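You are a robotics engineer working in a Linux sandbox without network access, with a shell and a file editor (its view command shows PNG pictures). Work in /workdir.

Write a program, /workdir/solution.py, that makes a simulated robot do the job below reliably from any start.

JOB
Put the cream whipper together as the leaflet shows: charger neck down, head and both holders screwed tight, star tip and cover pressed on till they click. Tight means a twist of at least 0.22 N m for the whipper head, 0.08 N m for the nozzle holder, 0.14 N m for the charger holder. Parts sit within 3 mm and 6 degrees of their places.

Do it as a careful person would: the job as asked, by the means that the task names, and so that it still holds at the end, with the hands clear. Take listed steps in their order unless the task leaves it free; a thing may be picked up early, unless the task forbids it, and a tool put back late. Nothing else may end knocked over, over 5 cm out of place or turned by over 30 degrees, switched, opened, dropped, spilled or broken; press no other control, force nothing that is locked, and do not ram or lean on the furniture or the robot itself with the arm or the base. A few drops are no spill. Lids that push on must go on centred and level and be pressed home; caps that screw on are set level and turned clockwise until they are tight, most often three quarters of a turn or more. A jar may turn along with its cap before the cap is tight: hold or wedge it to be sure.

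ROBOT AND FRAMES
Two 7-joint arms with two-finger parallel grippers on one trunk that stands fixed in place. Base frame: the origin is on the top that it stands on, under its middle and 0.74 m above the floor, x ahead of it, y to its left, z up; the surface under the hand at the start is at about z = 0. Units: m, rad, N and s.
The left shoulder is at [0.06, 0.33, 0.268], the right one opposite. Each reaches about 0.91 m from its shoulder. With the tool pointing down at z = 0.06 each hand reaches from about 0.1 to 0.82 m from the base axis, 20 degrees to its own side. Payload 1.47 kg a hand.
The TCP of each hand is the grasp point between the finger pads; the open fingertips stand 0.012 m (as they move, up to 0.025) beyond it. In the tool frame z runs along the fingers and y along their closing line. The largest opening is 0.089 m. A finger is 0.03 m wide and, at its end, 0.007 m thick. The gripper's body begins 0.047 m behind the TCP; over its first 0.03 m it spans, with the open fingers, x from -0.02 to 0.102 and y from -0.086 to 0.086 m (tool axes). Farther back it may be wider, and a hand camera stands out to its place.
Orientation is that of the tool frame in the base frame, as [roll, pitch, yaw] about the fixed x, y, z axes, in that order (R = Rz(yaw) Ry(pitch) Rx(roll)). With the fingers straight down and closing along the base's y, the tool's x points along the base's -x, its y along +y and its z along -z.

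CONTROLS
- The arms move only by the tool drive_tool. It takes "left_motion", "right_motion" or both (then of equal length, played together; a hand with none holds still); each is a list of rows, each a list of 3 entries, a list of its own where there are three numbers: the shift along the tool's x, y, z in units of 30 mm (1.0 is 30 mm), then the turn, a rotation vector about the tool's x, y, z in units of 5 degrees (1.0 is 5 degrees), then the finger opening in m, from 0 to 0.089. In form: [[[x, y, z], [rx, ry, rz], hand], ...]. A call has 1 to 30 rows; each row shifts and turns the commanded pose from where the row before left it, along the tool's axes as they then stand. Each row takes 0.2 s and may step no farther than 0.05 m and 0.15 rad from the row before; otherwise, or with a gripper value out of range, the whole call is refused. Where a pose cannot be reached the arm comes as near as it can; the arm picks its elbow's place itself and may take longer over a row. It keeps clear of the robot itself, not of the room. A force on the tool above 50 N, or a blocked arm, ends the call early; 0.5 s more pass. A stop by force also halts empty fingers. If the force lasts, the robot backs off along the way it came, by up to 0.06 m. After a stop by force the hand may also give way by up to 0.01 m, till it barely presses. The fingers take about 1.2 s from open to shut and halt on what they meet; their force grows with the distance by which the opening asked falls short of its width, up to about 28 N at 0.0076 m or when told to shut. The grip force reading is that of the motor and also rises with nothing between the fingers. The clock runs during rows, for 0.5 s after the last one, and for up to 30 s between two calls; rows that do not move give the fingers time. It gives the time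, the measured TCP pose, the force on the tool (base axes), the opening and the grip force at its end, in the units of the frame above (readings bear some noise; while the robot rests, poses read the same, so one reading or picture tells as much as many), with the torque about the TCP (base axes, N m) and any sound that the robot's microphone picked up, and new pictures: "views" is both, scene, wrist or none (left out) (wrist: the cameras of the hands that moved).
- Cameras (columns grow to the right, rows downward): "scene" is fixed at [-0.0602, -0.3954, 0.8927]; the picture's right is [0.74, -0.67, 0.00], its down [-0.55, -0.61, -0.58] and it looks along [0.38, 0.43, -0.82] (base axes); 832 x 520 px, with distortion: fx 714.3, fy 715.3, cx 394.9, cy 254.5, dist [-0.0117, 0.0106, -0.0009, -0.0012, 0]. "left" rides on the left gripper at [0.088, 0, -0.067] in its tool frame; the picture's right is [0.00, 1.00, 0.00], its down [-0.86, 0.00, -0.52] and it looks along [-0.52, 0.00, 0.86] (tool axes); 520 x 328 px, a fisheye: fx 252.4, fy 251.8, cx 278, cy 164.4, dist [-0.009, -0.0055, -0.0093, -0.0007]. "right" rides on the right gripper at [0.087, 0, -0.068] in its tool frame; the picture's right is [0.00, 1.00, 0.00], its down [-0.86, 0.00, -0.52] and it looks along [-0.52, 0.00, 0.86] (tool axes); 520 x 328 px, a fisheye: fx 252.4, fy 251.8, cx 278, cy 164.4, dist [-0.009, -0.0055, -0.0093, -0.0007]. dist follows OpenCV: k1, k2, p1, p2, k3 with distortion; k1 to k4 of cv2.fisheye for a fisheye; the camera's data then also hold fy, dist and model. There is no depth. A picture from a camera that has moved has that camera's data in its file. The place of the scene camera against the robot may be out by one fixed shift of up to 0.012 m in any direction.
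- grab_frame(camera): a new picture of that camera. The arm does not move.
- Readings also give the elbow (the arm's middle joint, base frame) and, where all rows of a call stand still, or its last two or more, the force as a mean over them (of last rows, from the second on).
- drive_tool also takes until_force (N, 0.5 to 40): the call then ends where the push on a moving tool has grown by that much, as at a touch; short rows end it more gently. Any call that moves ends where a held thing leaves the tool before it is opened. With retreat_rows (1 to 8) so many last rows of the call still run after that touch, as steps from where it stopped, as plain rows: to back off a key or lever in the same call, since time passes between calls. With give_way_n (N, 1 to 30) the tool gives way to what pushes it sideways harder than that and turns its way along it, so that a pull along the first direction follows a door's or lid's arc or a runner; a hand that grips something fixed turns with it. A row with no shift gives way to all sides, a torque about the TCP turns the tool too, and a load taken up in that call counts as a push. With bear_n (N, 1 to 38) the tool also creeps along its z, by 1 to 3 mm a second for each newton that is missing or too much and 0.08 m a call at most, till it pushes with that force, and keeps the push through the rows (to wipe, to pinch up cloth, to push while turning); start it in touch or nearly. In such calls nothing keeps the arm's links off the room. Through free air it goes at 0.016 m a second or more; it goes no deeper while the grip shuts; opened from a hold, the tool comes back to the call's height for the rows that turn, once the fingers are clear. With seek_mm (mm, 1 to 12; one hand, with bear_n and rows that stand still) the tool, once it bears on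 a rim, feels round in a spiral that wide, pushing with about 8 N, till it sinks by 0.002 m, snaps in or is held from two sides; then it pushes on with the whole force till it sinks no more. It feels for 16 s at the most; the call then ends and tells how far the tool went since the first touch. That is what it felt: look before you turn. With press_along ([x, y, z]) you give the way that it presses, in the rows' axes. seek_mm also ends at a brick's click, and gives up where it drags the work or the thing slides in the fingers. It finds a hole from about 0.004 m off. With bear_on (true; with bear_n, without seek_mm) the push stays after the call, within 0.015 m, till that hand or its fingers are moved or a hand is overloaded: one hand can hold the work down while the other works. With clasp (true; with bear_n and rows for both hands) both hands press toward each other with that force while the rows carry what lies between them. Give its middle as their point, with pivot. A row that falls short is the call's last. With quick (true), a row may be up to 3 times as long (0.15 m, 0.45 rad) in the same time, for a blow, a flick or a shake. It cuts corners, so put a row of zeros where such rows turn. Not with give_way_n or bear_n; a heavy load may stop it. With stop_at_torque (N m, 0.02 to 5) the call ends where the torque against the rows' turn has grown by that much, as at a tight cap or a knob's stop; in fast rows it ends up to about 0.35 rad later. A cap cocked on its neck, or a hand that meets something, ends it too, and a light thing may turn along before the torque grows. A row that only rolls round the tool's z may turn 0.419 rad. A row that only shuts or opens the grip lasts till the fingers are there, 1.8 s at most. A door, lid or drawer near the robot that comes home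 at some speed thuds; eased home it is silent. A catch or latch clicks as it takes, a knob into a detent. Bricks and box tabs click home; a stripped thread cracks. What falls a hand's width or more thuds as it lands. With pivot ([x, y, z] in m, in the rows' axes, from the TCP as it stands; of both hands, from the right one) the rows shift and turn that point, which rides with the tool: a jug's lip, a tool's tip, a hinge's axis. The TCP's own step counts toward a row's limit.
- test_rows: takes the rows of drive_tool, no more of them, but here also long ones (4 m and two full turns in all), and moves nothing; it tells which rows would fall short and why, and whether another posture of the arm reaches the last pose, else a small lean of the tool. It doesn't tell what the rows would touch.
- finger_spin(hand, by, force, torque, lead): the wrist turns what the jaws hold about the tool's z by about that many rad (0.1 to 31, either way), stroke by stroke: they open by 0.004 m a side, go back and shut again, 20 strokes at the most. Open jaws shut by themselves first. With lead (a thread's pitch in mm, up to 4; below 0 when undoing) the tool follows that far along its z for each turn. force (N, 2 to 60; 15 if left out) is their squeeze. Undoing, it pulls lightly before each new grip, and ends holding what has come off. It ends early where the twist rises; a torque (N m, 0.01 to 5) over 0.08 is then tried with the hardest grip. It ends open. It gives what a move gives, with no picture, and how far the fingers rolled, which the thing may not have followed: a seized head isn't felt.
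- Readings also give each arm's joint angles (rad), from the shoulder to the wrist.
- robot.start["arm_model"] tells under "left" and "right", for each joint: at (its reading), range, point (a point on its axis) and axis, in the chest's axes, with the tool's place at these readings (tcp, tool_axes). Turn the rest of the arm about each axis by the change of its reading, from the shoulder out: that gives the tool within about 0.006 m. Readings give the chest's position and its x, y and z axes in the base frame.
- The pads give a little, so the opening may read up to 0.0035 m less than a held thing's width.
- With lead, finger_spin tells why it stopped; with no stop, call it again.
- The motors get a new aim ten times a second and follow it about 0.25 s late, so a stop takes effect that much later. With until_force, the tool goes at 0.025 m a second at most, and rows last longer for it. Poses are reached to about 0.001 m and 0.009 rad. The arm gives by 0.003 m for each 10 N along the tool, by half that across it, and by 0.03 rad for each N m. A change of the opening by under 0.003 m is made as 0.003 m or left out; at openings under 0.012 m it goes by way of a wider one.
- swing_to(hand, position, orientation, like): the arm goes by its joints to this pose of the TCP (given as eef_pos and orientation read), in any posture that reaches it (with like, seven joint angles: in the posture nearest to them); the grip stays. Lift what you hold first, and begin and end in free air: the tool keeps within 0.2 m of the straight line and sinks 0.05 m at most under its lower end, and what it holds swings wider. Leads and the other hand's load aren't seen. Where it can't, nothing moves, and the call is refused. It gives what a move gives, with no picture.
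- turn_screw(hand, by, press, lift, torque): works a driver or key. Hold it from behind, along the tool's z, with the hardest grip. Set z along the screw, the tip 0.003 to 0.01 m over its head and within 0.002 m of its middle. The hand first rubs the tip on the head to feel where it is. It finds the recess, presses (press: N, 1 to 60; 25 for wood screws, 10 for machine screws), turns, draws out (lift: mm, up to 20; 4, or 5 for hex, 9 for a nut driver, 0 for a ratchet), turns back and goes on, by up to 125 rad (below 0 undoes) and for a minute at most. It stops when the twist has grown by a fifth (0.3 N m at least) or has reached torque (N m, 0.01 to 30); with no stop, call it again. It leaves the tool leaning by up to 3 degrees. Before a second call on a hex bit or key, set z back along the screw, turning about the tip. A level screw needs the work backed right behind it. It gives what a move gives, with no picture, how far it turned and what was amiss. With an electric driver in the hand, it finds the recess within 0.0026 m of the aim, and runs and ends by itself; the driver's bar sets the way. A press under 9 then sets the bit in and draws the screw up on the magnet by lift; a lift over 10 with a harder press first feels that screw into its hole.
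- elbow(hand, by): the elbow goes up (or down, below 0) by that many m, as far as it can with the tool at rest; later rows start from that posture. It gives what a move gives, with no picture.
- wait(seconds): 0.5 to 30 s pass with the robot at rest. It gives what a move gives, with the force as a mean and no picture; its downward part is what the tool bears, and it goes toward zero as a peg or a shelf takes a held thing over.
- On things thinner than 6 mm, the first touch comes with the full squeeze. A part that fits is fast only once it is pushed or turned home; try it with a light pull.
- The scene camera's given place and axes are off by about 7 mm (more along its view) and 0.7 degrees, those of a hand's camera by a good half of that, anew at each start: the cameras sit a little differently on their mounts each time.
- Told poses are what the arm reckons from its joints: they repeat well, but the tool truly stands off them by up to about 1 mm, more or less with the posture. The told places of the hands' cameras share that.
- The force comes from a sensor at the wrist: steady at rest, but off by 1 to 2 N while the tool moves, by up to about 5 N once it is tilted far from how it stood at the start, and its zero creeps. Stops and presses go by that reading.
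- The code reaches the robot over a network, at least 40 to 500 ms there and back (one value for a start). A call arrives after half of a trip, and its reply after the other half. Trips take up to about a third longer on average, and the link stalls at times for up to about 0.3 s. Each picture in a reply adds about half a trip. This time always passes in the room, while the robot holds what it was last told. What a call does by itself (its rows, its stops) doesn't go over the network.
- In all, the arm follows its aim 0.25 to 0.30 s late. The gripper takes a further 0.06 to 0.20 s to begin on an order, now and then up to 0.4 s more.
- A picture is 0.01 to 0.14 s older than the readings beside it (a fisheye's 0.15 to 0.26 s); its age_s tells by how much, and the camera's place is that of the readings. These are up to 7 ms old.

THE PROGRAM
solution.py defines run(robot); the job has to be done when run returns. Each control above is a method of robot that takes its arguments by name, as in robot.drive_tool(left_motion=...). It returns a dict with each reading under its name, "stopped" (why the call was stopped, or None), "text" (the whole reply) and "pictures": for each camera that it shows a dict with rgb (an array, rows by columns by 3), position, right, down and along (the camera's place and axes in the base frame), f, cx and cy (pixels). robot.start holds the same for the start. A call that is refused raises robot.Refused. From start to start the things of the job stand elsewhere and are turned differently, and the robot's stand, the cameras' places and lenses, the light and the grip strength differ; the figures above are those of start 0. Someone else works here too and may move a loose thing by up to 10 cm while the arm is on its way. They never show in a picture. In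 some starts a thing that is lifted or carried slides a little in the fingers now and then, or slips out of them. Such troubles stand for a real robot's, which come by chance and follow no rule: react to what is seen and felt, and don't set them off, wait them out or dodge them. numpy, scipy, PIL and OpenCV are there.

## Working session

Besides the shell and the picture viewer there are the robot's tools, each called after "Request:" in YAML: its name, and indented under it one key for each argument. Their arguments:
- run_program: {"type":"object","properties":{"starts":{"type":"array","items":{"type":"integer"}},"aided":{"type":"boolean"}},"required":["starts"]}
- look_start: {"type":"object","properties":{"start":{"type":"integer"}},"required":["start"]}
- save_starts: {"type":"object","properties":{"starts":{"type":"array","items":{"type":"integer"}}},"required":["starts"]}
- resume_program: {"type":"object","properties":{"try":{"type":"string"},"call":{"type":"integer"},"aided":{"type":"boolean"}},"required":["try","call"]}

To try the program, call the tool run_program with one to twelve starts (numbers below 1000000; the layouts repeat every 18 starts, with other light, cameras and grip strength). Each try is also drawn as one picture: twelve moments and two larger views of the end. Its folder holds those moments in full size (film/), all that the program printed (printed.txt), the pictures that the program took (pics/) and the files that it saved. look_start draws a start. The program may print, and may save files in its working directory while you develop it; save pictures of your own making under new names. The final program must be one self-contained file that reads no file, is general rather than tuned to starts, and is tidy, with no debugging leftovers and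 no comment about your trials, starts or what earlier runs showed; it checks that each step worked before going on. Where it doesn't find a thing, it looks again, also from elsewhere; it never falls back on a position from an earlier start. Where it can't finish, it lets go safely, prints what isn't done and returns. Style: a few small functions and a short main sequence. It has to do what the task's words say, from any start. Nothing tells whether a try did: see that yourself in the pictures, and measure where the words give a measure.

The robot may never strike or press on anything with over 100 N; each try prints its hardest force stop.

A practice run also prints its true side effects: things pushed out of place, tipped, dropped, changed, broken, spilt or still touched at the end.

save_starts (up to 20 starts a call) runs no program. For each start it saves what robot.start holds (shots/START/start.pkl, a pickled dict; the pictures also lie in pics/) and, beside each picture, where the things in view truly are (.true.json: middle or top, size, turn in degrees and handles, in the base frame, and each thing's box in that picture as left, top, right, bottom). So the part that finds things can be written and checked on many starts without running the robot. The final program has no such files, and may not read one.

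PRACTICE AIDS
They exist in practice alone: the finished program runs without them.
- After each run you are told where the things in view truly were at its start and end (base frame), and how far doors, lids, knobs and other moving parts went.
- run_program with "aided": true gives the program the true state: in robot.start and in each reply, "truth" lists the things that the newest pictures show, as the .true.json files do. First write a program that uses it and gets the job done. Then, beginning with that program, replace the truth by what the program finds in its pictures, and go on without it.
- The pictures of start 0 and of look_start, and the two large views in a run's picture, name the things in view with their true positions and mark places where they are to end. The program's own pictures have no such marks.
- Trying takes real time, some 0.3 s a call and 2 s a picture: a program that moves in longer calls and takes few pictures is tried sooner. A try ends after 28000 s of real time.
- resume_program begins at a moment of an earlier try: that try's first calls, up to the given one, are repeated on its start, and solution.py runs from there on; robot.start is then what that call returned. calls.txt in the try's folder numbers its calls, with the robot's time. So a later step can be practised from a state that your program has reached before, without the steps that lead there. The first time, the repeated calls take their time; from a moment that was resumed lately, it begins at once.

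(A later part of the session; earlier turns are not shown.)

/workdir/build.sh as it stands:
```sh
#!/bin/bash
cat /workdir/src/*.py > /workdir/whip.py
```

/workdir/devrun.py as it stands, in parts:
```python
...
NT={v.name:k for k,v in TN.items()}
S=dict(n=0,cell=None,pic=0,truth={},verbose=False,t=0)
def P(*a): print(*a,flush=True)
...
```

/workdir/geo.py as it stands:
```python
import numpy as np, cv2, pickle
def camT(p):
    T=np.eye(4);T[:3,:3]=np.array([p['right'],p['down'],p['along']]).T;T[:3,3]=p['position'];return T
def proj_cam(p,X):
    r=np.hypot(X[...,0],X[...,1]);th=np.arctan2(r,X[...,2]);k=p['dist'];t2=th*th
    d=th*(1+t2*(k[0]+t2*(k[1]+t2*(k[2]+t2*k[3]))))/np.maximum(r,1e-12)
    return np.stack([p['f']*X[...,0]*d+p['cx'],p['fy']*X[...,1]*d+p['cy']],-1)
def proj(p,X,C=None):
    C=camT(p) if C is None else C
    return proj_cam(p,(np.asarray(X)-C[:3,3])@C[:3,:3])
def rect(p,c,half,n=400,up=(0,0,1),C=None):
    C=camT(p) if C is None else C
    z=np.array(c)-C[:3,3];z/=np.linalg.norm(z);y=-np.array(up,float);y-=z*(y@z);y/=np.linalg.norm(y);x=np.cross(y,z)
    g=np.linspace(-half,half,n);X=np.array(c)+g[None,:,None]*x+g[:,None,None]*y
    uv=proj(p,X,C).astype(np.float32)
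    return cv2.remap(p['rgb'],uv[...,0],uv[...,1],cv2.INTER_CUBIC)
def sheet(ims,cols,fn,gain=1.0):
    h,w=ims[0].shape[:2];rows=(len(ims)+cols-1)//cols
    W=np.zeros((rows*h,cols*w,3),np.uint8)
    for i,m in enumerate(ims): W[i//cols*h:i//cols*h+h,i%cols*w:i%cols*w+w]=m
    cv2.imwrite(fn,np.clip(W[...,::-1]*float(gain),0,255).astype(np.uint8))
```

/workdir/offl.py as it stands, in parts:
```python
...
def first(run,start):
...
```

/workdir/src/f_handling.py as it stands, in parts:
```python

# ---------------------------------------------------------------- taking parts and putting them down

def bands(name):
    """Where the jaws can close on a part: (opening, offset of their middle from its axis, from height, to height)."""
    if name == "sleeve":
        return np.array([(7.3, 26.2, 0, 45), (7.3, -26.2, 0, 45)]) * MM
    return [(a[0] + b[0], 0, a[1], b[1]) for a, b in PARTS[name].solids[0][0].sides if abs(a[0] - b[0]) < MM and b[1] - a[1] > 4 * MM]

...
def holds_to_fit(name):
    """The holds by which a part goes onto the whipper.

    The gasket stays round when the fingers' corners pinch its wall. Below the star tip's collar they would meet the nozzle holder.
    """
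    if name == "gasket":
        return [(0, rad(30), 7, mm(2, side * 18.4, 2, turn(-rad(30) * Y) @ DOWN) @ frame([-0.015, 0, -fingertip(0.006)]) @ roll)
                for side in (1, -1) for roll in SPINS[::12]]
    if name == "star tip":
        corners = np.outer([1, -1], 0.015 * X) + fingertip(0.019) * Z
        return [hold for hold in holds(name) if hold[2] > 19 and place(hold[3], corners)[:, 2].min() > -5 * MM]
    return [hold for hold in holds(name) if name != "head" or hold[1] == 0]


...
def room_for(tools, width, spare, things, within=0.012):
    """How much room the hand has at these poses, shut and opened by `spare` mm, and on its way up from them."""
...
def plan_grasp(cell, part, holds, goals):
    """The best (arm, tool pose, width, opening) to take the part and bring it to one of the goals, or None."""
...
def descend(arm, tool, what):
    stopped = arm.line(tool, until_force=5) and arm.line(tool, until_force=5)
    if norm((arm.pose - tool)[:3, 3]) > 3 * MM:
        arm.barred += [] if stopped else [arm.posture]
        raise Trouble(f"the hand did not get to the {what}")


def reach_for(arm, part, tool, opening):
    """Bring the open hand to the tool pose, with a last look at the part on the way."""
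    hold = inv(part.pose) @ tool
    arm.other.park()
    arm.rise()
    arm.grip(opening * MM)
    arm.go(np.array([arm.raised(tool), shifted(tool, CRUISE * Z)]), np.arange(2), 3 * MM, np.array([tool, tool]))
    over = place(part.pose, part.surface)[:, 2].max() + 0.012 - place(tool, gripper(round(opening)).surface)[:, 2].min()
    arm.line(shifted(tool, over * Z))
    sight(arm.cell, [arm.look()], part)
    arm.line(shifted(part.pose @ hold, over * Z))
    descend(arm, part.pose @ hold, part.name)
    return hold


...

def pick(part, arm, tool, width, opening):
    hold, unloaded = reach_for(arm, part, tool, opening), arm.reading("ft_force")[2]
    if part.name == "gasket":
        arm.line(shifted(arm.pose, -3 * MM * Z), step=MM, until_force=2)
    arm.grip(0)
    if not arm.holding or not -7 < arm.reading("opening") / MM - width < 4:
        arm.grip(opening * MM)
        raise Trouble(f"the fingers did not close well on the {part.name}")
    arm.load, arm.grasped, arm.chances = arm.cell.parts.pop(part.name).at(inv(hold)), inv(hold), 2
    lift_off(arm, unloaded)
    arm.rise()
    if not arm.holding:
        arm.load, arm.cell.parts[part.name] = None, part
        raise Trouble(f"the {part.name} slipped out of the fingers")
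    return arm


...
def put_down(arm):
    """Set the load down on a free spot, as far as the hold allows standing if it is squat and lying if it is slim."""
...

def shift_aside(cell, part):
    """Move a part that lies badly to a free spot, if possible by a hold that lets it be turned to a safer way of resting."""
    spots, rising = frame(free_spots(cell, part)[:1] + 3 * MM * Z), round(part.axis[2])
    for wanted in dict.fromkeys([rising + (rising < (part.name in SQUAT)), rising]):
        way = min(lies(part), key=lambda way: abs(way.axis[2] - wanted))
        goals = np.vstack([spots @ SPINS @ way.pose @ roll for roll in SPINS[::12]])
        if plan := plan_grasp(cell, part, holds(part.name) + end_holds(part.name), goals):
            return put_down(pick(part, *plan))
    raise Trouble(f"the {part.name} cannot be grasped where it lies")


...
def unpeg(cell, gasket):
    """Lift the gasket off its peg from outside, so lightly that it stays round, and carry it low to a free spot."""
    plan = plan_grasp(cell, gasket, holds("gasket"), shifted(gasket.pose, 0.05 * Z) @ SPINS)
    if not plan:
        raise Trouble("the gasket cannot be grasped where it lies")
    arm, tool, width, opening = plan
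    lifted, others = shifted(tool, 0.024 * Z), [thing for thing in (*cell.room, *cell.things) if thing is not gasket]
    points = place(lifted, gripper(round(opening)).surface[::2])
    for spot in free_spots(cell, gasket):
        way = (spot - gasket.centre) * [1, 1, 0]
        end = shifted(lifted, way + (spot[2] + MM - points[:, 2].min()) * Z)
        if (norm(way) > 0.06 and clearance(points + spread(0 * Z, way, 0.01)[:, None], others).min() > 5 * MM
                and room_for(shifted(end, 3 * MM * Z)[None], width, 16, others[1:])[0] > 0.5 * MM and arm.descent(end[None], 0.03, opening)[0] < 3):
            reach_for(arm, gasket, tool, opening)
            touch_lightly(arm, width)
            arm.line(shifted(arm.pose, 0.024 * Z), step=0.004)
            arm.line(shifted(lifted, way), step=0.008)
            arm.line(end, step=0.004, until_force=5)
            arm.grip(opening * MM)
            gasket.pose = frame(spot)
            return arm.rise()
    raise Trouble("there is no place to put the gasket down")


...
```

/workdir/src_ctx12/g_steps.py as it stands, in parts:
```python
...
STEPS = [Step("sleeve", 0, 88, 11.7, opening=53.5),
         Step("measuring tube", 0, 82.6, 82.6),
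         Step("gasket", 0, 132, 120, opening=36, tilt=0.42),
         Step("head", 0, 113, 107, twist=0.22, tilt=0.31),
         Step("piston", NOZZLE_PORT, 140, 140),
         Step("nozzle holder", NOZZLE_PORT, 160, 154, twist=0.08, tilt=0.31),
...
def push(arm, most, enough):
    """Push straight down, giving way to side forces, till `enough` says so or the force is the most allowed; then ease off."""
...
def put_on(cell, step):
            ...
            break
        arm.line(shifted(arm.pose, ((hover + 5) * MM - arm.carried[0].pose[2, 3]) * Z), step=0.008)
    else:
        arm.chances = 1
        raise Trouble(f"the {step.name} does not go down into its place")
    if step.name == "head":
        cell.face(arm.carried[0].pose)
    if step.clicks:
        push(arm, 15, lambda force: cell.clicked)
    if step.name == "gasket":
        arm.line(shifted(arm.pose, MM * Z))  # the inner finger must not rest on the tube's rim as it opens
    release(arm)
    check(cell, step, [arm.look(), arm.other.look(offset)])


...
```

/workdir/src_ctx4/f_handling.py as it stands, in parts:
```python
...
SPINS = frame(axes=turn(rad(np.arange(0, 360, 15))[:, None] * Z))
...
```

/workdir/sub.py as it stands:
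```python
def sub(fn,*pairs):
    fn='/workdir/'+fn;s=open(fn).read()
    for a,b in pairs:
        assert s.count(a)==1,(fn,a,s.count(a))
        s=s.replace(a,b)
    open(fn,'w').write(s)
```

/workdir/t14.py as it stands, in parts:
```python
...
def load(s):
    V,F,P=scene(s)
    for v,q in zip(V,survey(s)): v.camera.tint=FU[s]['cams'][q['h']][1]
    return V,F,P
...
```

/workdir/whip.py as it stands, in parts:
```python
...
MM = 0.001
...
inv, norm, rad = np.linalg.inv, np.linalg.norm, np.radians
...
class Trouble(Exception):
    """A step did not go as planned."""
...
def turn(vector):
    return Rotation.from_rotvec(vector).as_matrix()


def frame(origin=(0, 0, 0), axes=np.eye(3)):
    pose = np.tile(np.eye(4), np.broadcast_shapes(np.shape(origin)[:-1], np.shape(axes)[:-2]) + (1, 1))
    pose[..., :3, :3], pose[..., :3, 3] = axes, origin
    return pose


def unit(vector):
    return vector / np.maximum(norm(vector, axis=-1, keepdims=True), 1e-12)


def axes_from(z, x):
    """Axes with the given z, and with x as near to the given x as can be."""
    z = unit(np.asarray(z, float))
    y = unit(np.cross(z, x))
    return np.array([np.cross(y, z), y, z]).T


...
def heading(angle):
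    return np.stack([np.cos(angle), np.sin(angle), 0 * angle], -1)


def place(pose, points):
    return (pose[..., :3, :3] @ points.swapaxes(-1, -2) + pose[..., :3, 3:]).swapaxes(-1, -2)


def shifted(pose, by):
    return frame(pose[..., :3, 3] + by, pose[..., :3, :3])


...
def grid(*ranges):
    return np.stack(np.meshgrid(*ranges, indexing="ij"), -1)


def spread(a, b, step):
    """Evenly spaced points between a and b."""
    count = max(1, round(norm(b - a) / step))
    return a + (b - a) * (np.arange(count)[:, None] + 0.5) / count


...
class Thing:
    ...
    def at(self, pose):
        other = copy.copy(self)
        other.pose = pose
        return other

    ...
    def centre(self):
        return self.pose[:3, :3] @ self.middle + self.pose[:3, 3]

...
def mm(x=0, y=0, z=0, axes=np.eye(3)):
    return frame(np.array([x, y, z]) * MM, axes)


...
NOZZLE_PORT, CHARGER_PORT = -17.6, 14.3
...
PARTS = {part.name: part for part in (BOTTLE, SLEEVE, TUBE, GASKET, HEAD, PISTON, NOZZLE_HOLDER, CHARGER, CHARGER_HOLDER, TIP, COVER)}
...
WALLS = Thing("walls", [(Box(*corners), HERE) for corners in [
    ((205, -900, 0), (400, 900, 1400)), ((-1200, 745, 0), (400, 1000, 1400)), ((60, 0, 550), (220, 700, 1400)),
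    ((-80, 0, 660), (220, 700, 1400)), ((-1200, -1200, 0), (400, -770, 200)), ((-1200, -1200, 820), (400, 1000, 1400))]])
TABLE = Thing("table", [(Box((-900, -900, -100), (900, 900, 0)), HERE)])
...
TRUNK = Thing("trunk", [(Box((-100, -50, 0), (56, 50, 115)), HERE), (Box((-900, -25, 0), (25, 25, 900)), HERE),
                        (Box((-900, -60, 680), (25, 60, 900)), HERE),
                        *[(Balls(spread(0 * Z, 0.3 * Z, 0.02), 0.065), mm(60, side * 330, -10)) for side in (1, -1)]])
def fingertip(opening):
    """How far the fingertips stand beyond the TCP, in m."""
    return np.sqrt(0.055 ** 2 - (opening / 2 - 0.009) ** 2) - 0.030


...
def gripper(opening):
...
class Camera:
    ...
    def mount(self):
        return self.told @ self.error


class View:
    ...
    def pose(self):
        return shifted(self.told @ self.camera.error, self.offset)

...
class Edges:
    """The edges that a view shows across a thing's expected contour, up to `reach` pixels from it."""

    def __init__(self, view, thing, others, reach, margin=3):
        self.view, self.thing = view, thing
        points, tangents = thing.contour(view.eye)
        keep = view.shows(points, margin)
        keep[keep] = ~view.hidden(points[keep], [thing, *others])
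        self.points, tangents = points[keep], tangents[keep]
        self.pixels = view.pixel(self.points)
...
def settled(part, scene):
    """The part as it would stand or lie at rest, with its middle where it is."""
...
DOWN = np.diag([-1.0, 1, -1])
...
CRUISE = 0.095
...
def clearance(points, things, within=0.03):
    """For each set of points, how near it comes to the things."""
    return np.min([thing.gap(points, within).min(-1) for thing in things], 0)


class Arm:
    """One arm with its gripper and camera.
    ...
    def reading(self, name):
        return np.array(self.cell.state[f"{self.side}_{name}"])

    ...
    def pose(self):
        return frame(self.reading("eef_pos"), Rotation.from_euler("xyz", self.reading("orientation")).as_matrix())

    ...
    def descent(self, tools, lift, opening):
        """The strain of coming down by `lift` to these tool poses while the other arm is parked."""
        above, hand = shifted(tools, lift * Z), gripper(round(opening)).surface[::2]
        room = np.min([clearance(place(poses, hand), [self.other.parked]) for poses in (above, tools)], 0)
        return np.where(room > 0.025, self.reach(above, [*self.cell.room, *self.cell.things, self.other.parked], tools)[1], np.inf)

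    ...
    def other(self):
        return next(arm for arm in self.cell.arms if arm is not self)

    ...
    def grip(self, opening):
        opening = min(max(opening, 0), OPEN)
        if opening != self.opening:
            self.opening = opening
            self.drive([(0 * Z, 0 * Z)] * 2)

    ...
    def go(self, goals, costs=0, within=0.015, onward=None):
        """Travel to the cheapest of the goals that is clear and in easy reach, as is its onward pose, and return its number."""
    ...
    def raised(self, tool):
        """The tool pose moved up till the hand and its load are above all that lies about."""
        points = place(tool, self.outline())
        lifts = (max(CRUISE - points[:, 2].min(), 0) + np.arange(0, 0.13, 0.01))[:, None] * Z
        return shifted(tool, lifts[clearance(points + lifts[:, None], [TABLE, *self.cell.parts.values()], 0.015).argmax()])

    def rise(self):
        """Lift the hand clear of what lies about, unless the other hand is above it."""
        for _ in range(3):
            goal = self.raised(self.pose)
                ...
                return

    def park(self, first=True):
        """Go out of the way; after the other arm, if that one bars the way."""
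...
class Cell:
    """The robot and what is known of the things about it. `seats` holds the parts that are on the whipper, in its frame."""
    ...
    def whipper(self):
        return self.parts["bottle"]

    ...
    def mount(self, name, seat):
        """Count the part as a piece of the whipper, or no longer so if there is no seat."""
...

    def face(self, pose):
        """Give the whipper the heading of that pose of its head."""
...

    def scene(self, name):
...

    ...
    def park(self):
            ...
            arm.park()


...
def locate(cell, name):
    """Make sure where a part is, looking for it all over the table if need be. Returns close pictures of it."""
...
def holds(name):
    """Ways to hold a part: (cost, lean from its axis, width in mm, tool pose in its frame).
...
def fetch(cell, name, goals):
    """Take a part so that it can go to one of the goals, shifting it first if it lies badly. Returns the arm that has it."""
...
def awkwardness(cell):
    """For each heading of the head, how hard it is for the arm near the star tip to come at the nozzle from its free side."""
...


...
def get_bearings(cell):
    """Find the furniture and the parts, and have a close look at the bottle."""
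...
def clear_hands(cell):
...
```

```bash
cd /workdir; cp whip_v2.py solution.py; sed -n 60,231p src/a_geometry.py | grep -n "def \|^class " ; sed -n '/^class Thing/,$p' src/a_geometry.py; sed -n '/^def spread/,/^def /p' src/a_geometry.py; sed -n '/^def shifted/,/^def /p' src/a_geometry.py
```

```text
2:def place(pose, points):
6:def shifted(pose, by):
10:def twisted(pose, twist, about=None):
16:def grid(*ranges):
20:def spread(a, b, step):
26:class Lathe:
30:    def __init__(self, *outline):
47:    def ring(radius, height, step):
51:    def gap(self, points):
57:    def contour(self, eye, step=2 * MM):
80:class Box:
83:    def __init__(self, low, high):
87:    def surface(self):
92:    def gap(self, points):
96:    def contour(self, eye, step=8 * MM):
107:class Slab(Box):
110:    def contour(self, eye, step=2 * MM):
118:class Balls:
121:    def __init__(self, centres, radius):
125:    def gap(self, points):
129:class Thing:
132:    def __init__(self, name, solids, pose=np.eye(4)):
140:    def at(self, pose):
146:    def centre(self):
150:    def axis(self):
153:    def gap(self, points, within=0.03):
165:    def contour(self, eye):
class Thing:
    """Solids, each with its own frame, that move as one."""

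    def __init__(self, name, solids, pose=np.eye(4)):
        self.name, self.solids, self.pose = name, solids, pose
        self.surface = np.vstack([place(at, solid.surface) for solid, at in solids])
        self.corners = [place(at, grid(*zip(solid.surface.min(0) - 2 * MM, solid.surface.max(0) + 2 * MM)).reshape(-1, 3))
                        for solid, at in solids]
        self.middle = (self.surface.min(0) + self.surface.max(0)) / 2
        self.size = norm(self.surface - self.middle, axis=1).max() + 3 * MM

    def at(self, pose):
        other = copy.copy(self)
        other.pose = pose
        return other

    @property
    def centre(self):
        return self.pose[:3, :3] @ self.middle + self.pose[:3, 3]

    @property
    def axis(self):
        return self.pose[:3, 2]

    def gap(self, points, within=0.03):
        """How far the points lie from the thing; far ones count as `within`."""
        flat = points.reshape(-1, 3).T
        gaps = np.full(flat.shape[1], float(within))
        for (solid, at), corners in zip(self.solids, self.corners):
            box, near = place(self.pose, corners), np.ones(len(gaps), bool)
            for values, low, high in zip(flat, box.min(0) - within, box.max(0) + within):
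                near &= (low < values) & (values < high)
            if near.any():
                gaps[near] = np.minimum(gaps[near], solid.gap(place(inv(self.pose @ at), flat.T[near])))
        return gaps.reshape(points.shape[:-1])

    def contour(self, eye):
        points, tangents = [], []
        for solid, at in self.solids:
            pose = self.pose @ at
            p, t = solid.contour((eye - pose[:3, 3]) @ pose[:3, :3])
            points.append(place(pose, p))
            tangents.append(t @ pose[:3, :3].T)
        return np.vstack(points), np.vstack(tangents)
def spread(a, b, step):
    """Evenly spaced points between a and b."""
    count = max(1, round(norm(b - a) / step))
    return a + (b - a) * (np.arange(count)[:, None] + 0.5) / count


class Lathe:
    """A turned solid. Its outline is (radius, height) in mm, counterclockwise."""
    CELL, MARGIN = 0.2 * MM, 4 * MM

    def __init__(self, *outline):
        self.outline = np.array(outline, float) * MM
        self.sides = [(a, b) for a, b in zip(self.outline, np.roll(self.outline, -1, 0)) if a[0] + b[0] > 0]
        self.radius, self.height = self.outline.max(0)
        self.low = np.array([0, self.outline[:, 1].min() - self.MARGIN])
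        cells = grid(*[np.arange(a, b + self.MARGIN, self.CELL) for a, b in zip(self.low, self.outline.max(0))])
        gap, inside = np.inf, False
        for a, b in self.sides:
            along = np.clip((cells - a) @ (b - a) / ((b - a) @ (b - a)), 0, 1)[..., None]
            gap = np.minimum(gap, norm(cells - a - along * (b - a), axis=-1))
            if a[1] != b[1]:
                wall = np.interp(cells[..., 1], *np.array(sorted([a[::-1].tolist(), b[::-1].tolist()])).T)
                inside ^= ((a[1] > cells[..., 1]) != (b[1] > cells[..., 1])) & (cells[..., 0] < wall)
        self.field = np.where(inside, -gap, gap)
        self.surface = np.vstack([self.ring(r, z, 4 * MM) for a, b in self.sides for r, z in spread(a, b, 4 * MM)])

    @staticmethod
    def ring(radius, height, step):
        count = int(np.clip(2 * np.pi * radius / step, 8, 48))
        return heading(np.arange(count) * 2 * np.pi / count) * radius + height * Z

    def gap(self, points):
        cell = (np.stack([np.hypot(points[..., 0], points[..., 1]), points[..., 2]], -1) - self.low) / self.CELL
        near = np.clip(cell, 0, np.array(self.field.shape) - 1)
        index = (near + 0.5).astype(int)
        return self.field[index[..., 0], index[..., 1]] + norm(cell - near, axis=-1) * self.CELL

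    def contour(self, eye, step=2 * MM):
        """Points and tangents of the rims and the outline as seen from eye."""
        normals = [unit(np.array([b[1] - a[1], a[0] - b[0]])) for a, b in self.sides]
        reach, bearing = np.hypot(*eye[:2]), np.arctan2(eye[1], eye[0])
        points, tangents = [], []
        for k, ((a, b), normal) in enumerate(zip(self.sides, normals)):
            level = normal @ (a - [0, eye[2]])
            if abs(level) < abs(normal[0]) * reach and normal @ [1, 0] > 0:
                for out in heading(bearing + np.array([1, -1]) * np.arccos(level / (normal[0] * reach))):
                    line = spread(a, b, step) @ [out, Z]
                    points.append(line)
                    tangents.append(np.tile(unit((b - a) @ [out, Z]), (len(line), 1)))
            before = normals[k - 1]
            if a[0] > 0 and before[0] * normal[1] > before[1] * normal[0]:
                rim = self.ring(*a, step)
                sight = np.c_[rim[:, :2] @ eye[:2] / a[0] - a[0], np.full(len(rim), eye[2] - a[1])]
                faces = (sight @ before > 0).astype(int) + (sight @ normal > 0)
                rim = rim[(faces == 1) | (faces == 2) & (before @ normal < 0.5)]
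                points.append(rim)
                tangents.append(unit(np.cross(Z, rim)))
        return np.vstack(points), np.vstack(tangents)


class Box:
    """A block between two corners, in mm."""

    def __init__(self, low, high):
        self.low, self.high = np.array(low) * MM, np.array(high) * MM

    @property
    def surface(self):
        step = max(self.high - self.low) / 9
        cells = grid(*[np.linspace(a, b, 2 + int((b - a) / step)) for a, b in zip(self.low, self.high)]).reshape(-1, 3)
        return cells[self.gap(cells) > -1e-6]

    def gap(self, points):
        out = np.maximum(self.low - points, points - self.high)
        return norm(np.maximum(out, 0), axis=-1) + np.minimum(out.max(-1), 0)

    def contour(self, eye, step=8 * MM):
        """Points and tangents of those edges of the top face that stand against the background."""
        corners = np.array([self.low, self.high])[[[0, 0, 1], [1, 0, 1], [1, 1, 1], [0, 1, 1]], range(3)]
        points, tangents = [np.zeros((0, 3))], [np.zeros((0, 3))]
        for a, b in zip(corners, np.roll(corners, -1, 0)):
            if np.cross(b - a, Z) @ (eye - a) < 0 < eye[2] - a[2]:
                points.append(spread(a, b, step))
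                tangents.append(np.tile(unit(b - a), (len(points[-1]), 1)))
        return np.vstack(points), np.vstack(tangents)


class Slab(Box):
    """A block whose whole outline shows."""

    def contour(self, eye, step=2 * MM):
        ends, facing = np.array([self.low, self.high]), np.array([eye < self.low, eye > self.high])
        edges = [[ends[np.roll([end, j, i], k), range(3)] for end in (0, 1)]
                 for k, i, j in itertools.product(range(3), (0, 1), (0, 1)) if facing[i, k - 1] != facing[j, k - 2]]
        lines = [spread(a, b, step)[1:-1] for a, b in edges]
        return np.vstack(lines), np.vstack([np.tile(unit(b - a), (len(line), 1)) for (a, b), line in zip(edges, lines)])


class Balls:
    """A chain of spheres."""

    def __init__(self, centres, radius):
        self.centres, self.radius = centres, radius
        self.surface = np.vstack([centres + radius * side for side in (X, Y, Z, -X, -Y, -Z)])

    def gap(self, points):
        return norm(points[..., None, :] - self.centres, axis=-1).min(-1) - self.radius


class Thing:
    """Solids, each with its own frame, that move as one."""

    def __init__(self, name, solids, pose=np.eye(4)):
        self.name, self.solids, self.pose = name, solids, pose
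        self.surface = np.vstack([place(at, solid.surface) for solid, at in solids])
        self.corners = [place(at, grid(*zip(solid.surface.min(0) - 2 * MM, solid.surface.max(0) + 2 * MM)).reshape(-1, 3))
                        for solid, at in solids]
        self.middle = (self.surface.min(0) + self.surface.max(0)) / 2
        self.size = norm(self.surface - self.middle, axis=1).max() + 3 * MM

    def at(self, pose):
        other = copy.copy(self)
        other.pose = pose
        return other

    @property
    def centre(self):
        return self.pose[:3, :3] @ self.middle + self.pose[:3, 3]

    @property
    def axis(self):
        return self.pose[:3, 2]

    def gap(self, points, within=0.03):
        """How far the points lie from the thing; far ones count as `within`."""
        flat = points.reshape(-1, 3).T
        gaps = np.full(flat.shape[1], float(within))
        for (solid, at), corners in zip(self.solids, self.corners):
            box, near = place(self.pose, corners), np.ones(len(gaps), bool)
            for values, low, high in zip(flat, box.min(0) - within, box.max(0) + within):
                near &= (low < values) & (values < high)
            if near.any():
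                gaps[near] = np.minimum(gaps[near], solid.gap(place(inv(self.pose @ at), flat.T[near])))
        return gaps.reshape(points.shape[:-1])

    def contour(self, eye):
        points, tangents = [], []
        for solid, at in self.solids:
            pose = self.pose @ at
            p, t = solid.contour((eye - pose[:3, 3]) @ pose[:3, :3])
            points.append(place(pose, p))
            tangents.append(t @ pose[:3, :3].T)
        return np.vstack(points), np.vstack(tangents)
def shifted(pose, by):
    return frame(pose[..., :3, 3] + by, pose[..., :3, :3])


def twisted(pose, twist, about=None):
```

```bash
cd /workdir; python - <<'E'
from sub import sub
sub('src/f_handling.py',
("""    The gasket stays round when the fingers' corners pinch its wall. Below the star tip's collar they would meet the nozzle holder.
""","""    The gasket stays round when the fingers' corners pinch its wall. Below the star tip they would meet the nozzle holder too soon.
"""),
("place(hold[3], corners)[:, 2].min() > -5 * MM]","place(hold[3], corners)[:, 2].min() > -1.5 * MM]"),
('''def pick(part, arm, tool, width, opening):
''','''def swap_twins(cell):
    """Take the nozzle holder for the cover, which looks much the same, and the other way round."""
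    twins = {"nozzle holder": "cover", "cover": "nozzle holder"}
    cell.parts = {twins.get(name, name): PARTS[twins[name]].at(part.pose) if name in twins else part for name, part in cell.parts.items()}


def pick(part, arm, tool, width, opening):
'''),
('''    if not arm.holding or not -7 < arm.reading("opening") / MM - width < 4:
        arm.grip(opening * MM)
''','''    felt = arm.reading("opening") / MM
    if part.name == "nozzle holder" and np.abs(felt - COVER_WIDTHS).min() < 1.2:
        arm.grip(opening * MM)
        swap_twins(arm.cell)
        raise Trouble("what looked like the nozzle holder has the size of the cover")
    if not arm.holding or not -7 < felt - width < 4:
        arm.grip(opening * MM)
'''),
('''def shift_aside(cell, part):
''','''def sweeps(cell, part):
    """Ways to push a part along with the shut fingertips, those that leave it most room first: (tool pose at the start, shift)."""
    others, outline = [thing for thing in (*cell.room, *cell.things) if thing is not part], place(part.pose, part.surface)
    tall = [thing for thing in others if thing not in (TABLE, *cell.furniture[:2])]
    yaw, lean = grid(rad(np.arange(0, 360, 20)), rad([0, 25, -25, 45, -45])).reshape(-1, 2).T[..., None]
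    tools = frame(axes=turn(yaw * Z) @ turn(lean * Y) @ DOWN)
    tips = np.array([points[points[:, 2].argsort()[:40]] for points in place(tools, gripper(0).surface)])
    onto = np.c_[part.centre[:2] - tips[..., :2].mean(1), outline[:, 2].min() + 3 * MM - tips[:, 0, 2]]
    ways = heading(rad(np.arange(0, 360, 20)))
    for way in sorted(ways, key=lambda way: -clearance((part.centre + SWEEP * way)[None], tall, 0.1)):
        if clearance(outline + spread(2 * MM * Z, SWEEP * way + 2 * MM * Z, 5 * MM)[:, None], others).min() > 0:
            back = (outline @ way).min() - ((tips + onto[:, None]) @ way).max(1) - 8 * MM
            starts = shifted(tools, onto + np.outer(back, way))[np.argsort(np.abs(lean[:, 0]) - 2 * np.abs(tools[:, :3, 1] @ way))]
            starts = starts[room_for(starts, 0, 0, [part]) > 3 * MM]
            for along in np.linspace(0, SWEEP, 5):
                starts = starts[room_for(shifted(starts, along * way), 0, 0, others) > 2.5 * MM]
            if len(starts):
                yield starts[:16], SWEEP * way


def sweep_clear(cell, part):
    """Push a part that the open hand cannot get at into the open."""
    for starts, way in sweeps(cell, part) if part.centre[2] < 0.04 else []:
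        strains = np.array([np.maximum(arm.descent(starts, CRUISE, 0), arm.descent(shifted(starts, way), 0.03, 0)) for arm in cell.arms])
        if strains.min() < 3:
            side, k = np.unravel_index((strains + 0.05 * np.arange(len(starts))).argmin(), strains.shape)
            arm = cell.arms[side]
            come_above(arm, starts[k], 0)
            descend(arm, starts[k], part.name)
            arm.line(shifted(starts[k], way), step=0.004, until_force=3)
            part.pose = shifted(part.pose, 0.8 * (arm.pose - starts[k])[:3, 3] * [1, 1, 0])
            return arm.rise()
    raise Trouble(f"the {part.name} cannot be grasped where it lies")


def shift_aside(cell, part):
'''),
('''            return put_down(pick(part, *plan))
    raise Trouble(f"the {part.name} cannot be grasped where it lies")
''','''            return put_down(pick(part, *plan))
    sweep_clear(cell, part)
'''),
('''        raise Trouble("the gasket cannot be grasped where it lies")
''','''        return sweep_clear(cell, gasket)
'''),
('''def reach_for(arm, part, tool, opening):
    """Bring the open hand to the tool pose, with a last look at the part on the way."""
    hold = inv(part.pose) @ tool
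    arm.other.park()
    arm.rise()
    arm.grip(opening * MM)
    arm.go(np.array([arm.raised(tool), shifted(tool, CRUISE * Z)]), np.arange(2), 3 * MM, np.array([tool, tool]))
''','''def come_above(arm, tool, opening):
    arm.other.park()
    arm.rise()
    arm.grip(opening * MM)
    arm.go(np.array([arm.raised(tool), shifted(tool, CRUISE * Z)]), np.arange(2), 3 * MM, np.array([tool, tool]))


def reach_for(arm, part, tool, opening):
    """Bring the open hand to the tool pose, with a last look at the part on the way."""
    hold = inv(part.pose) @ tool
    come_above(arm, tool, opening)
'''),
('''# ---------------------------------------------------------------- taking parts and putting them down

''','''# ---------------------------------------------------------------- taking parts and putting them down

COVER_WIDTHS = np.array([20, 29.2])
SWEEP = 0.06


'''))
sub('src/g_steps.py',
("        push(arm, 15, lambda force: cell.clicked)\n",
 "        push(arm, 25 if step.name == \"star tip\" else 15, lambda force: cell.clicked)  # only half on, the tip springs off again\n"))
E
./build.sh
cat > t52.py <<'E'
import sys;sys.path.insert(0,'/workdir')
from offl import *
import time
from multiprocessing import Pool
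def build(run,st):
    c=pickle.load(open(f'runs/{run}_start{st}/first.pkl','rb'))
    c.face(frame(axes=turn(rad(162)*Z)))
    for s in STEPS[:8]: c.mount(s.name,mm(s.x,0,s.seat))
    return c
def one(a):
    st,ang,yaw,r=a;c=build('085',st);part=PARTS['star tip']
    p=c.whipper.pose[:3,3]*[1,1,0]+r*heading(rad(np.array(ang,float)))
    part=settled(part.at(frame(p,turn(rad(yaw)*Z)@turn(np.pi/2*Y))@frame(-part.middle)),c.scene('star tip'));c.parts['star tip']=part
    if clearance(place(part.pose,part.surface),[c.whipper])<0: return f'{a} overlap'
    t=time.time();goals=c.whipper.pose@mm(NOZZLE_PORT,0,190.4)@SPINS
    s=f'{a}'
    for it in range(3):
        if pl:=plan_grasp(c,part,holds_to_fit('star tip'),goals): return s+f' fit-grasp {time.time()-t:.0f}s'
        W.put_down=lambda x:'shift';W.pick=lambda *a:None
        got={}
        W.come_above=lambda arm,tool,o:got.update(arm=arm.side,tool=tool);W.descend=lambda *a:None
        def line(arm,goal,**k): got['end']=goal;raise StopIteration
        W.Arm.line=line
        try:
            if shift_aside(c,part)=='shift': return s+f' shift {time.time()-t:.0f}s'
        except Trouble: return s+f' NONE {time.time()-t:.0f}s'
        except StopIteration: pass
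        way=(got['end']-got['tool'])[:3,3];part.pose=shifted(part.pose,0.8*way)
        s+=f" sweep {got['arm'][0]} lean{np.degrees(np.arccos(-got['tool'][2,2])):.0f} y.{abs(got['tool'][:3,1]@unit(way)):.1f} r{norm((part.centre-c.whipper.pose[:3,3])[:2])*1e3:.0f}"
    return s+' more'
if __name__=='__main__':
    A=[(3010,-90,-36,0.049),(3010,-90,54,0.049),(3010,0,90,0.041),(3010,180,90,0.043),(3010,180,30,0.05),(3010,30,30,0.05),(3002,200,100,0.042),(3002,20,100,0.045),(3009,60,140,0.043),(3009,0,90,0.045)]
    with Pool(2) as p:
        for r in p.imap(one,A): print(r,flush=True)
E
timeout 500 python t52.py
```

```text
multiprocessing.pool.RemoteTraceback: 
"""
Traceback (most recent call last):
  File "/workdir/t52.py", line 25, in one
    if shift_aside(c,part)=='shift': return s+f' shift {time.time()-t:.0f}s'
       ~~~~~~~~~~~^^^^^^^^
  File "/workdir/whip.py", line 1436, in shift_aside
    goals = np.vstack([spots @ SPINS @ way.pose @ roll for roll in SPINS[::12]])
                       ~~~~~~^~~~~~~
ValueError: operands could not be broadcast together with remapped shapes [original->remapped]: (0,4,4)->(0,newaxis,newaxis) (24,4,4)->(24,newaxis,newaxis)  and requested shape (4,4)
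"""

The above exception was the direct cause of the following exception:

Traceback (most recent call last):
  File "/workdir/t52.py", line 34, in <module>
    for r in p.imap(one,A): print(r,flush=True)
             ~~~~~~^^^^^^^
ValueError: operands could not be broadcast together with remapped shapes [original->remapped]: (0,4,4)->(0,newaxis,newaxis) (24,4,4)->(24,newaxis,newaxis)  and requested shape (4,4)
```

```bash
cd /workdir; python - <<'E'
from sub import sub
sub('t52.py',("    c.face(frame","    front=c.furniture[2].pose;c.room=[TABLE,TRUNK,WALLS.at(frame(front[:3,3]*[1,1,0],axes_from(Z,front[:3,0])))]\n    c.face(frame"))
E
timeout 550 python t52.py
```

```text
(3010, -90, -36, 0.049) NONE 20s
(3010, -90, 54, 0.049) NONE 20s
(3010, 0, 90, 0.041) NONE 23s
(3010, 180, 90, 0.043) NONE 24s
(3010, 180, 30, 0.05) shift 20s
(3010, 30, 30, 0.05) NONE 24s
(3002, 200, 100, 0.042) NONE 24s
(3002, 20, 100, 0.045) NONE 23s
(3009, 60, 140, 0.043) shift 19s
(3009, 0, 90, 0.045) NONE 22s
```

```bash
cd /workdir; cat > t53.py <<'E'
from t52 import *
st,ang,yaw,r=(3010,-90,-36,0.049);cell=c=build('085',st);part=PARTS['star tip']
p=c.whipper.pose[:3,3]*[1,1,0]+r*heading(rad(np.array(ang,float)))
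part=settled(part.at(frame(p,turn(rad(yaw)*Z)@turn(np.pi/2*Y))@frame(-part.middle)),c.scene('star tip'));c.parts['star tip']=part
others, outline = [thing for thing in (*cell.room, *cell.things) if thing is not part], place(part.pose, part.surface)
print(outline[:,2].min(),part.centre*1e3,[(t.name,round(clearance(outline,[t])*1e3,1)) for t in others])
tall = [thing for thing in others if thing not in (TABLE, *cell.furniture[:2])]
yaw, lean = grid(rad(np.arange(0, 360, 20)), rad([0, 25, -25, 45, -45])).reshape(-1, 2).T[..., None]
tools = frame(axes=turn(yaw * Z) @ turn(lean * Y) @ DOWN)
tips = np.array([points[points[:, 2].argsort()[:40]] for points in place(tools, gripper(0).surface)])
onto = np.c_[part.centre[:2] - tips[..., :2].mean(1), outline[:, 2].min() + 3 * MM - tips[:, 0, 2]]
for way in heading(rad(np.arange(0, 360, 20))):
    print(way,round(clearance((part.centre + SWEEP * way)[None], tall, 0.1)*1e3),round(clearance(outline + spread(2 * MM * Z, SWEEP * way + 2 * MM * Z, 5 * MM)[:, None], others).min()*1e3,1),end=' ')
    back = (outline @ way).min() - ((tips + onto[:, None]) @ way).max(1) - 8 * MM
    starts = shifted(tools, onto + np.outer(back, way))
    starts = starts[room_for(starts, 0, 0, [part]) > 3 * MM];print(len(starts),end=' ')
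    for along in np.linspace(0, SWEEP, 5):
        if len(starts): starts = starts[room_for(shifted(starts, along * way), 0, 0, others) > 2.5 * MM];print(len(starts),end=' ')
    if len(starts): print([a.descent(starts[:16],CRUISE,0).min() for a in c.arms],end='')
    print()
E
python t53.py
```

```text
0.0 [212.8   3.6   7.8] [('table', np.float64(0.0)), ('trunk', np.float64(30.0)), ('walls', np.float64(30.0)), ('left board', np.float64(30.0)), ('right board', np.float64(25.6)), ('leaflet', np.float64(30.0)), ('whipper', np.float64(3.5)), ('cover', np.float64(30.0))]
[1. 0. 0.] 48 2.0 76 6 0 
[0.9 0.3 0. ] 34 -1.3 78 9 2 0 
[0.8 0.6 0. ] 18 -4.9 81 11 5 0 
[0.5 0.9 0. ] 1 -5.2 78 12 6 0 
[0.2 1.  0. ] 4 -5.2 88 8 7 0 
[-0.2  1.   0. ] 4 -5.1 90 1 1 0 
[-0.5  0.9  0. ] 1 -5.0 90 1 1 0 
[-0.8  0.6  0. ] 18 -0.9 90 19 14 2 0 
[-0.9  0.3  0. ] 34 2.0 90 16 13 2 0 
[-1.  0.  0.] 48 2.0 90 16 6 1 0 
[-0.9 -0.3  0. ] 60 2.0 90 1 0 
[-0.8 -0.6  0. ] 66 -4.5 80 0 
[-0.5 -0.9  0. ] 66 -4.5 78 0 
[-0.2 -1.   0. ] 79 -4.5 79 0 
[ 0.2 -1.   0. ] 79 -4.5 75 0 
[ 0.5 -0.9  0. ] 76 -4.5 77 0 
[ 0.8 -0.6  0. ] 70 -4.5 73 0 
[ 0.9 -0.3  0. ] 60 2.0 74 0 
```

```bash
cd /workdir; python - <<'E'
from sub import sub
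sub('src/f_handling.py',
('''    yaw, lean = grid(rad(np.arange(0, 360, 20)), rad([0, 25, -25, 45, -45])).reshape(-1, 2).T[..., None]
    tools = frame(axes=turn(yaw * Z) @ turn(lean * Y) @ DOWN)
''','''    leans = rad([0 * Z, *np.outer([30, -30, 60, -60], Y), *np.outer([35, -35, 50, -50], X)])
    tools = (SPINS[:, None] @ frame(axes=turn(leans) @ DOWN)).reshape(-1, 4, 4)
'''),
('''    ways = heading(rad(np.arange(0, 360, 20)))
    for way in sorted(ways, key''','''    for way in sorted(SPINS[:, :3, 0], key'''),
('''[np.argsort(np.abs(lean[:, 0]) - 2 * np.abs(tools[:, :3, 1] @ way))]
''','''[np.argsort(tools[:, 2, 2] - np.abs(tools[:, :3, 1] @ way))]
            starts = np.vstack([shifted(starts, aside * np.cross(Z, way)) for aside in (0, 5 * MM, -5 * MM)])
'''),
('''            starts = starts[room_for(starts, 0, 0, [part]) > 3 * MM]
            for along in np.linspace(0, SWEEP, 5):
                starts = starts[room_for(shifted(starts, along * way), 0, 0, others) > 2.5 * MM]
''','''            for along, things in [(0, [part]), *zip(np.linspace(0, SWEEP, 5), itertools.repeat(others))]:
                starts = starts[room_for(shifted(starts, along * way), 0, 0, things, 3 * MM) > 2.5 * MM]
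'''))
E
./build.sh; timeout 550 python t52.py
```

```text
(3010, -90, -36, 0.049) sweep l lean35 y.0.2 r77 fit-grasp 23s
(3010, -90, 54, 0.049) sweep l lean35 y.0.2 r77 shift 35s
(3010, 0, 90, 0.041) sweep l lean35 y.0.2 r71 fit-grasp 24s
(3010, 180, 90, 0.043) NONE 27s
(3010, 180, 30, 0.05) shift 17s
(3010, 30, 30, 0.05) sweep r lean35 y.0.2 r85 fit-grasp 23s
(3002, 200, 100, 0.042) sweep l lean35 y.0.4 r69 shift 38s
(3002, 20, 100, 0.045) sweep r lean35 y.0.0 r82 fit-grasp 22s
(3009, 60, 140, 0.043) shift 18s
(3009, 0, 90, 0.045) sweep r lean35 y.0.0 r81 fit-grasp 23s
```

```bash
cd /workdir; cat > t54.py <<'E'
from t52 import *
def one(run):
    c=pickle.load(open(f'{run}/first.pkl','rb'))
    front=c.furniture[2].pose;c.room=[TABLE,TRUNK,WALLS.at(frame(front[:3,3]*[1,1,0],axes_from(Z,front[:3,0])))]
    for s in STEPS[:3]: c.mount(s.name,mm(s.x,0,s.seat))
    c.face(c.whipper.pose@SPINS[awkwardness(c).argmin()])
    for s in STEPS[:8]: c.mount(s.name,mm(s.x,0,s.seat))
    part=c.parts['star tip'];goals=c.whipper.pose@mm(NOZZLE_PORT,0,190.4)@SPINS;out=run[5:]
    corners = np.outer([1, -1], 0.015 * X) + fingertip(0.019) * Z
    for lim in(-1.5,-5):
        hs=[h for h in holds('star tip') if h[2]>19 and place(h[3],corners)[:,2].min()>lim*MM]
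        r=plan_grasp(c,part,hs,goals)
        if r:
            h=inv(part.pose)@r[1]@frame(fingertip(r[2]*MM)*Z);out+=f' | {r[0].side[0]} lean{np.degrees(np.arccos(-h[2,2].clip(-1,1))):.0f} z{h[2,3]*1e3:.0f} deep{-(h[:3,3]*[1,1,0])@-h[:3,2]*1e3:.1f}';break
        else: out+=' | none'
    return out
if __name__=='__main__':
    with Pool(2) as p:
        for r in p.imap(one,sorted(glob.glob('runs/085_*'))+sorted(glob.glob('runs/083_*'))): print(r,flush=True)
E
timeout 560 python t54.py
cat > solution.py <<'E'
import sys; sys.path.insert(0,'/workdir')
import devrun
from devrun import *
def where(c,n): t=S['truth'][NT[n]];return f"{t['centre']} t{t['tilt']}"
def job(robot):
    c=Cell(robot);get_bearings(c)
    holder,cover=[np.array(S['truth'][NT[n]]['centre']) for n in('nozzle holder','cover')]
    if norm(c.parts['nozzle holder'].centre-holder)<0.02: swap_twins(c);P('forced swap')
    goals=c.whipper.pose@mm(0,0,160)@SPINS
    for k in range(3):
        try:
            arm=fetch(c,'nozzle holder',goals);P('holding',arm.reading('opening'));put_down(arm);break
        except Trouble as t:
            P('T',t);[a.rise() for a in c.arms];c.park()
    osw=W.sweeps
    def sw(cell,part):
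        for starts,way in osw(cell,part):
            k=(np.abs(starts[:,2,1])>0.5)
            if k.any(): yield starts[k],way
    for name in('star tip','nozzle holder','cover'):
        try:
            locate(c,name);p=c.parts[name];before=where(c,name);c0=p.centre
            W.sweeps=osw
            sweep_clear(c,p);P('expected',(p.centre-c0)*1e3)
            locate(c,name);P('SWEPT',name,before,'->',where(c,name),(c.parts[name].centre-c0)*1e3)
        except Trouble as t: P('T',t)
    clear_hands(c)
def run(robot):
    W.run=job
    o=W.rad
    src=open('/workdir/whip.py').read();a=src.index('def sweeps(');b=src.index('def sweep_clear(')
    exec(src[a:b].replace("[0 * Z, *np.outer([30, -30, 60, -60], Y), *np.outer([35, -35, 50, -50], X)]","np.outer([35, -35], X)").replace("- np.abs(tools[:, :3, 1] @ way)","+ np.abs(tools[:, :3, 1] @ way)"),W.__dict__)
    devrun.run(robot)
E
```

```text
085_start3001 | none | none
085_start3002 | r lean90 z15 deep3.0
085_start3003 | none | none
085_start3004 | l lean105 z15 deep2.9
085_start3005 | r lean105 z15 deep2.9
085_start3006 | none | none
085_start3007 | r lean105 z15 deep5.8
085_start3008 | r lean105 z15 deep2.9
085_start3009 | l lean105 z15 deep2.9
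085_start3010 | r lean105 z15 deep2.9
085_start3011 | none | none
085_start3012 | r lean105 z15 deep2.9
083_start2009 | r lean90 z15 deep6.0
083_start2010 | r lean105 z15 deep-0.0
083_start2011 | none | none
083_start2012 | r lean90 z15 deep3.0
083_start2013 | none | none
083_start2014 | l lean105 z15 deep2.9
083_start2015 | r lean105 z15 deep2.9
083_start2016 | none | none
083_start2017 | r lean105 z15 deep2.9
083_start2018 | r lean105 z15 deep2.9
083_start2019 | l lean105 z15 deep2.9
083_start2020 | r lean105 z15 deep2.9
```

Request:
run_program:
  starts: [3002,3010]
  aided: true

```text
start 3002: the program ran to its end; ended at 361 s after 204 calls; force stops 0; side effects: none; picture: runs/091_start3002/film.png
truly, at the start (base frame, m): whipper bottle middle [0.332, -0.131, 0.059], turned -103.0 degrees; grip sleeve middle [0.249, 0.029, 0.032], turned -155.0 degrees; measuring tube middle [0.268, 0.17, 0.034], turned -143.0 degrees; gasket middle [0.418, 0.136, 0.022], turned 89.0 degrees; valve piston middle [0.44, -0.235, 0.028], turned 125.0 degrees; cream charger middle [0.389, -0.208, 0.033], turned 3.0 degrees; whipper head middle [0.463, 0.055, 0.038], turned 4.0 degrees; nozzle holder middle [0.27, -0.304, 0.021], turned -117.0 degrees; charger holder middle [0.466, -0.308, 0.024], turned 28.0 degrees; star tip middle [0.543, -0.348, 0.008], turned 178.0 degrees; tip cover middle [0.506, -0.197, 0.015], turned 64.0 degrees; drying board middle [0.365, -0.32, 0.019], turned -90.0 degrees; drying board middle [0.363, 0.087, 0.012], turned -91.0 degrees; leaflet middle [0.632, -0.108, 0.133], turned -90.0 degrees
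truly, at the end (base frame, m):

start 3010: the program ran to its end; ended at 448 s after 233 calls; force stops 0; side effects: none; picture: runs/091_start3010/film.png
truly, at the start (base frame, m): whipper bottle middle [0.213, 0.053, 0.059], turned -79.0 degrees; grip sleeve middle [0.222, 0.181, 0.032], turned 75.0 degrees; measuring tube middle [0.077, 0.223, 0.019], turned -84.0 degrees; gasket middle [0.32, 0.28, 0.022], turned 90.0 degrees; valve piston middle [0.405, -0.065, 0.019], turned 164.0 degrees; cream charger middle [0.249, -0.217, 0.042], turned -22.0 degrees; whipper head middle [0.318, 0.11, 0.033], turned -168.0 degrees; nozzle holder middle [0.352, -0.229, 0.021], turned -170.0 degrees; charger holder middle [0.323, -0.132, 0.024], turned 63.0 degrees; star tip middle [0.236, -0.12, 0.017], turned -24.0 degrees; tip cover middle [0.131, -0.108, 0.019], turned -95.0 degrees; leaflet middle [0.525, -0.003, 0.133], turned -90.0 degrees; drying board middle [0.265, 0.23, 0.012], turned -90.0 degrees; drying board middle [0.262, -0.135, 0.019], turned -90.0 degrees
truly, at the end (base frame, m): whipper bottle middle [0.213, 0.053, 0.059], turned -79.0 degrees; grip sleeve middle [0.222, 0.181, 0.032], turned 75.0 degrees; measuring tube middle [0.077, 0.223, 0.019], turned -84.0 degrees; gasket middle [0.32, 0.28, 0.022], turned 90.0 degrees; valve piston middle [0.405, -0.065, 0.019], turned 164.0 degrees; cream charger middle [0.249, -0.217, 0.042], turned -22.0 degrees; whipper head middle [0.318, 0.11, 0.033], turned -168.0 degrees; nozzle holder middle [0.316, -0.328, 0.011], turned -126.0 degrees; charger holder middle [0.323, -0.125, 0.024], turned 152.0 degrees; star tip middle [0.224, -0.108, 0.017], turned -12.0 degrees;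 tip cover middle [0.106, -0.163, 0.01], turned -169.0 degrees
```

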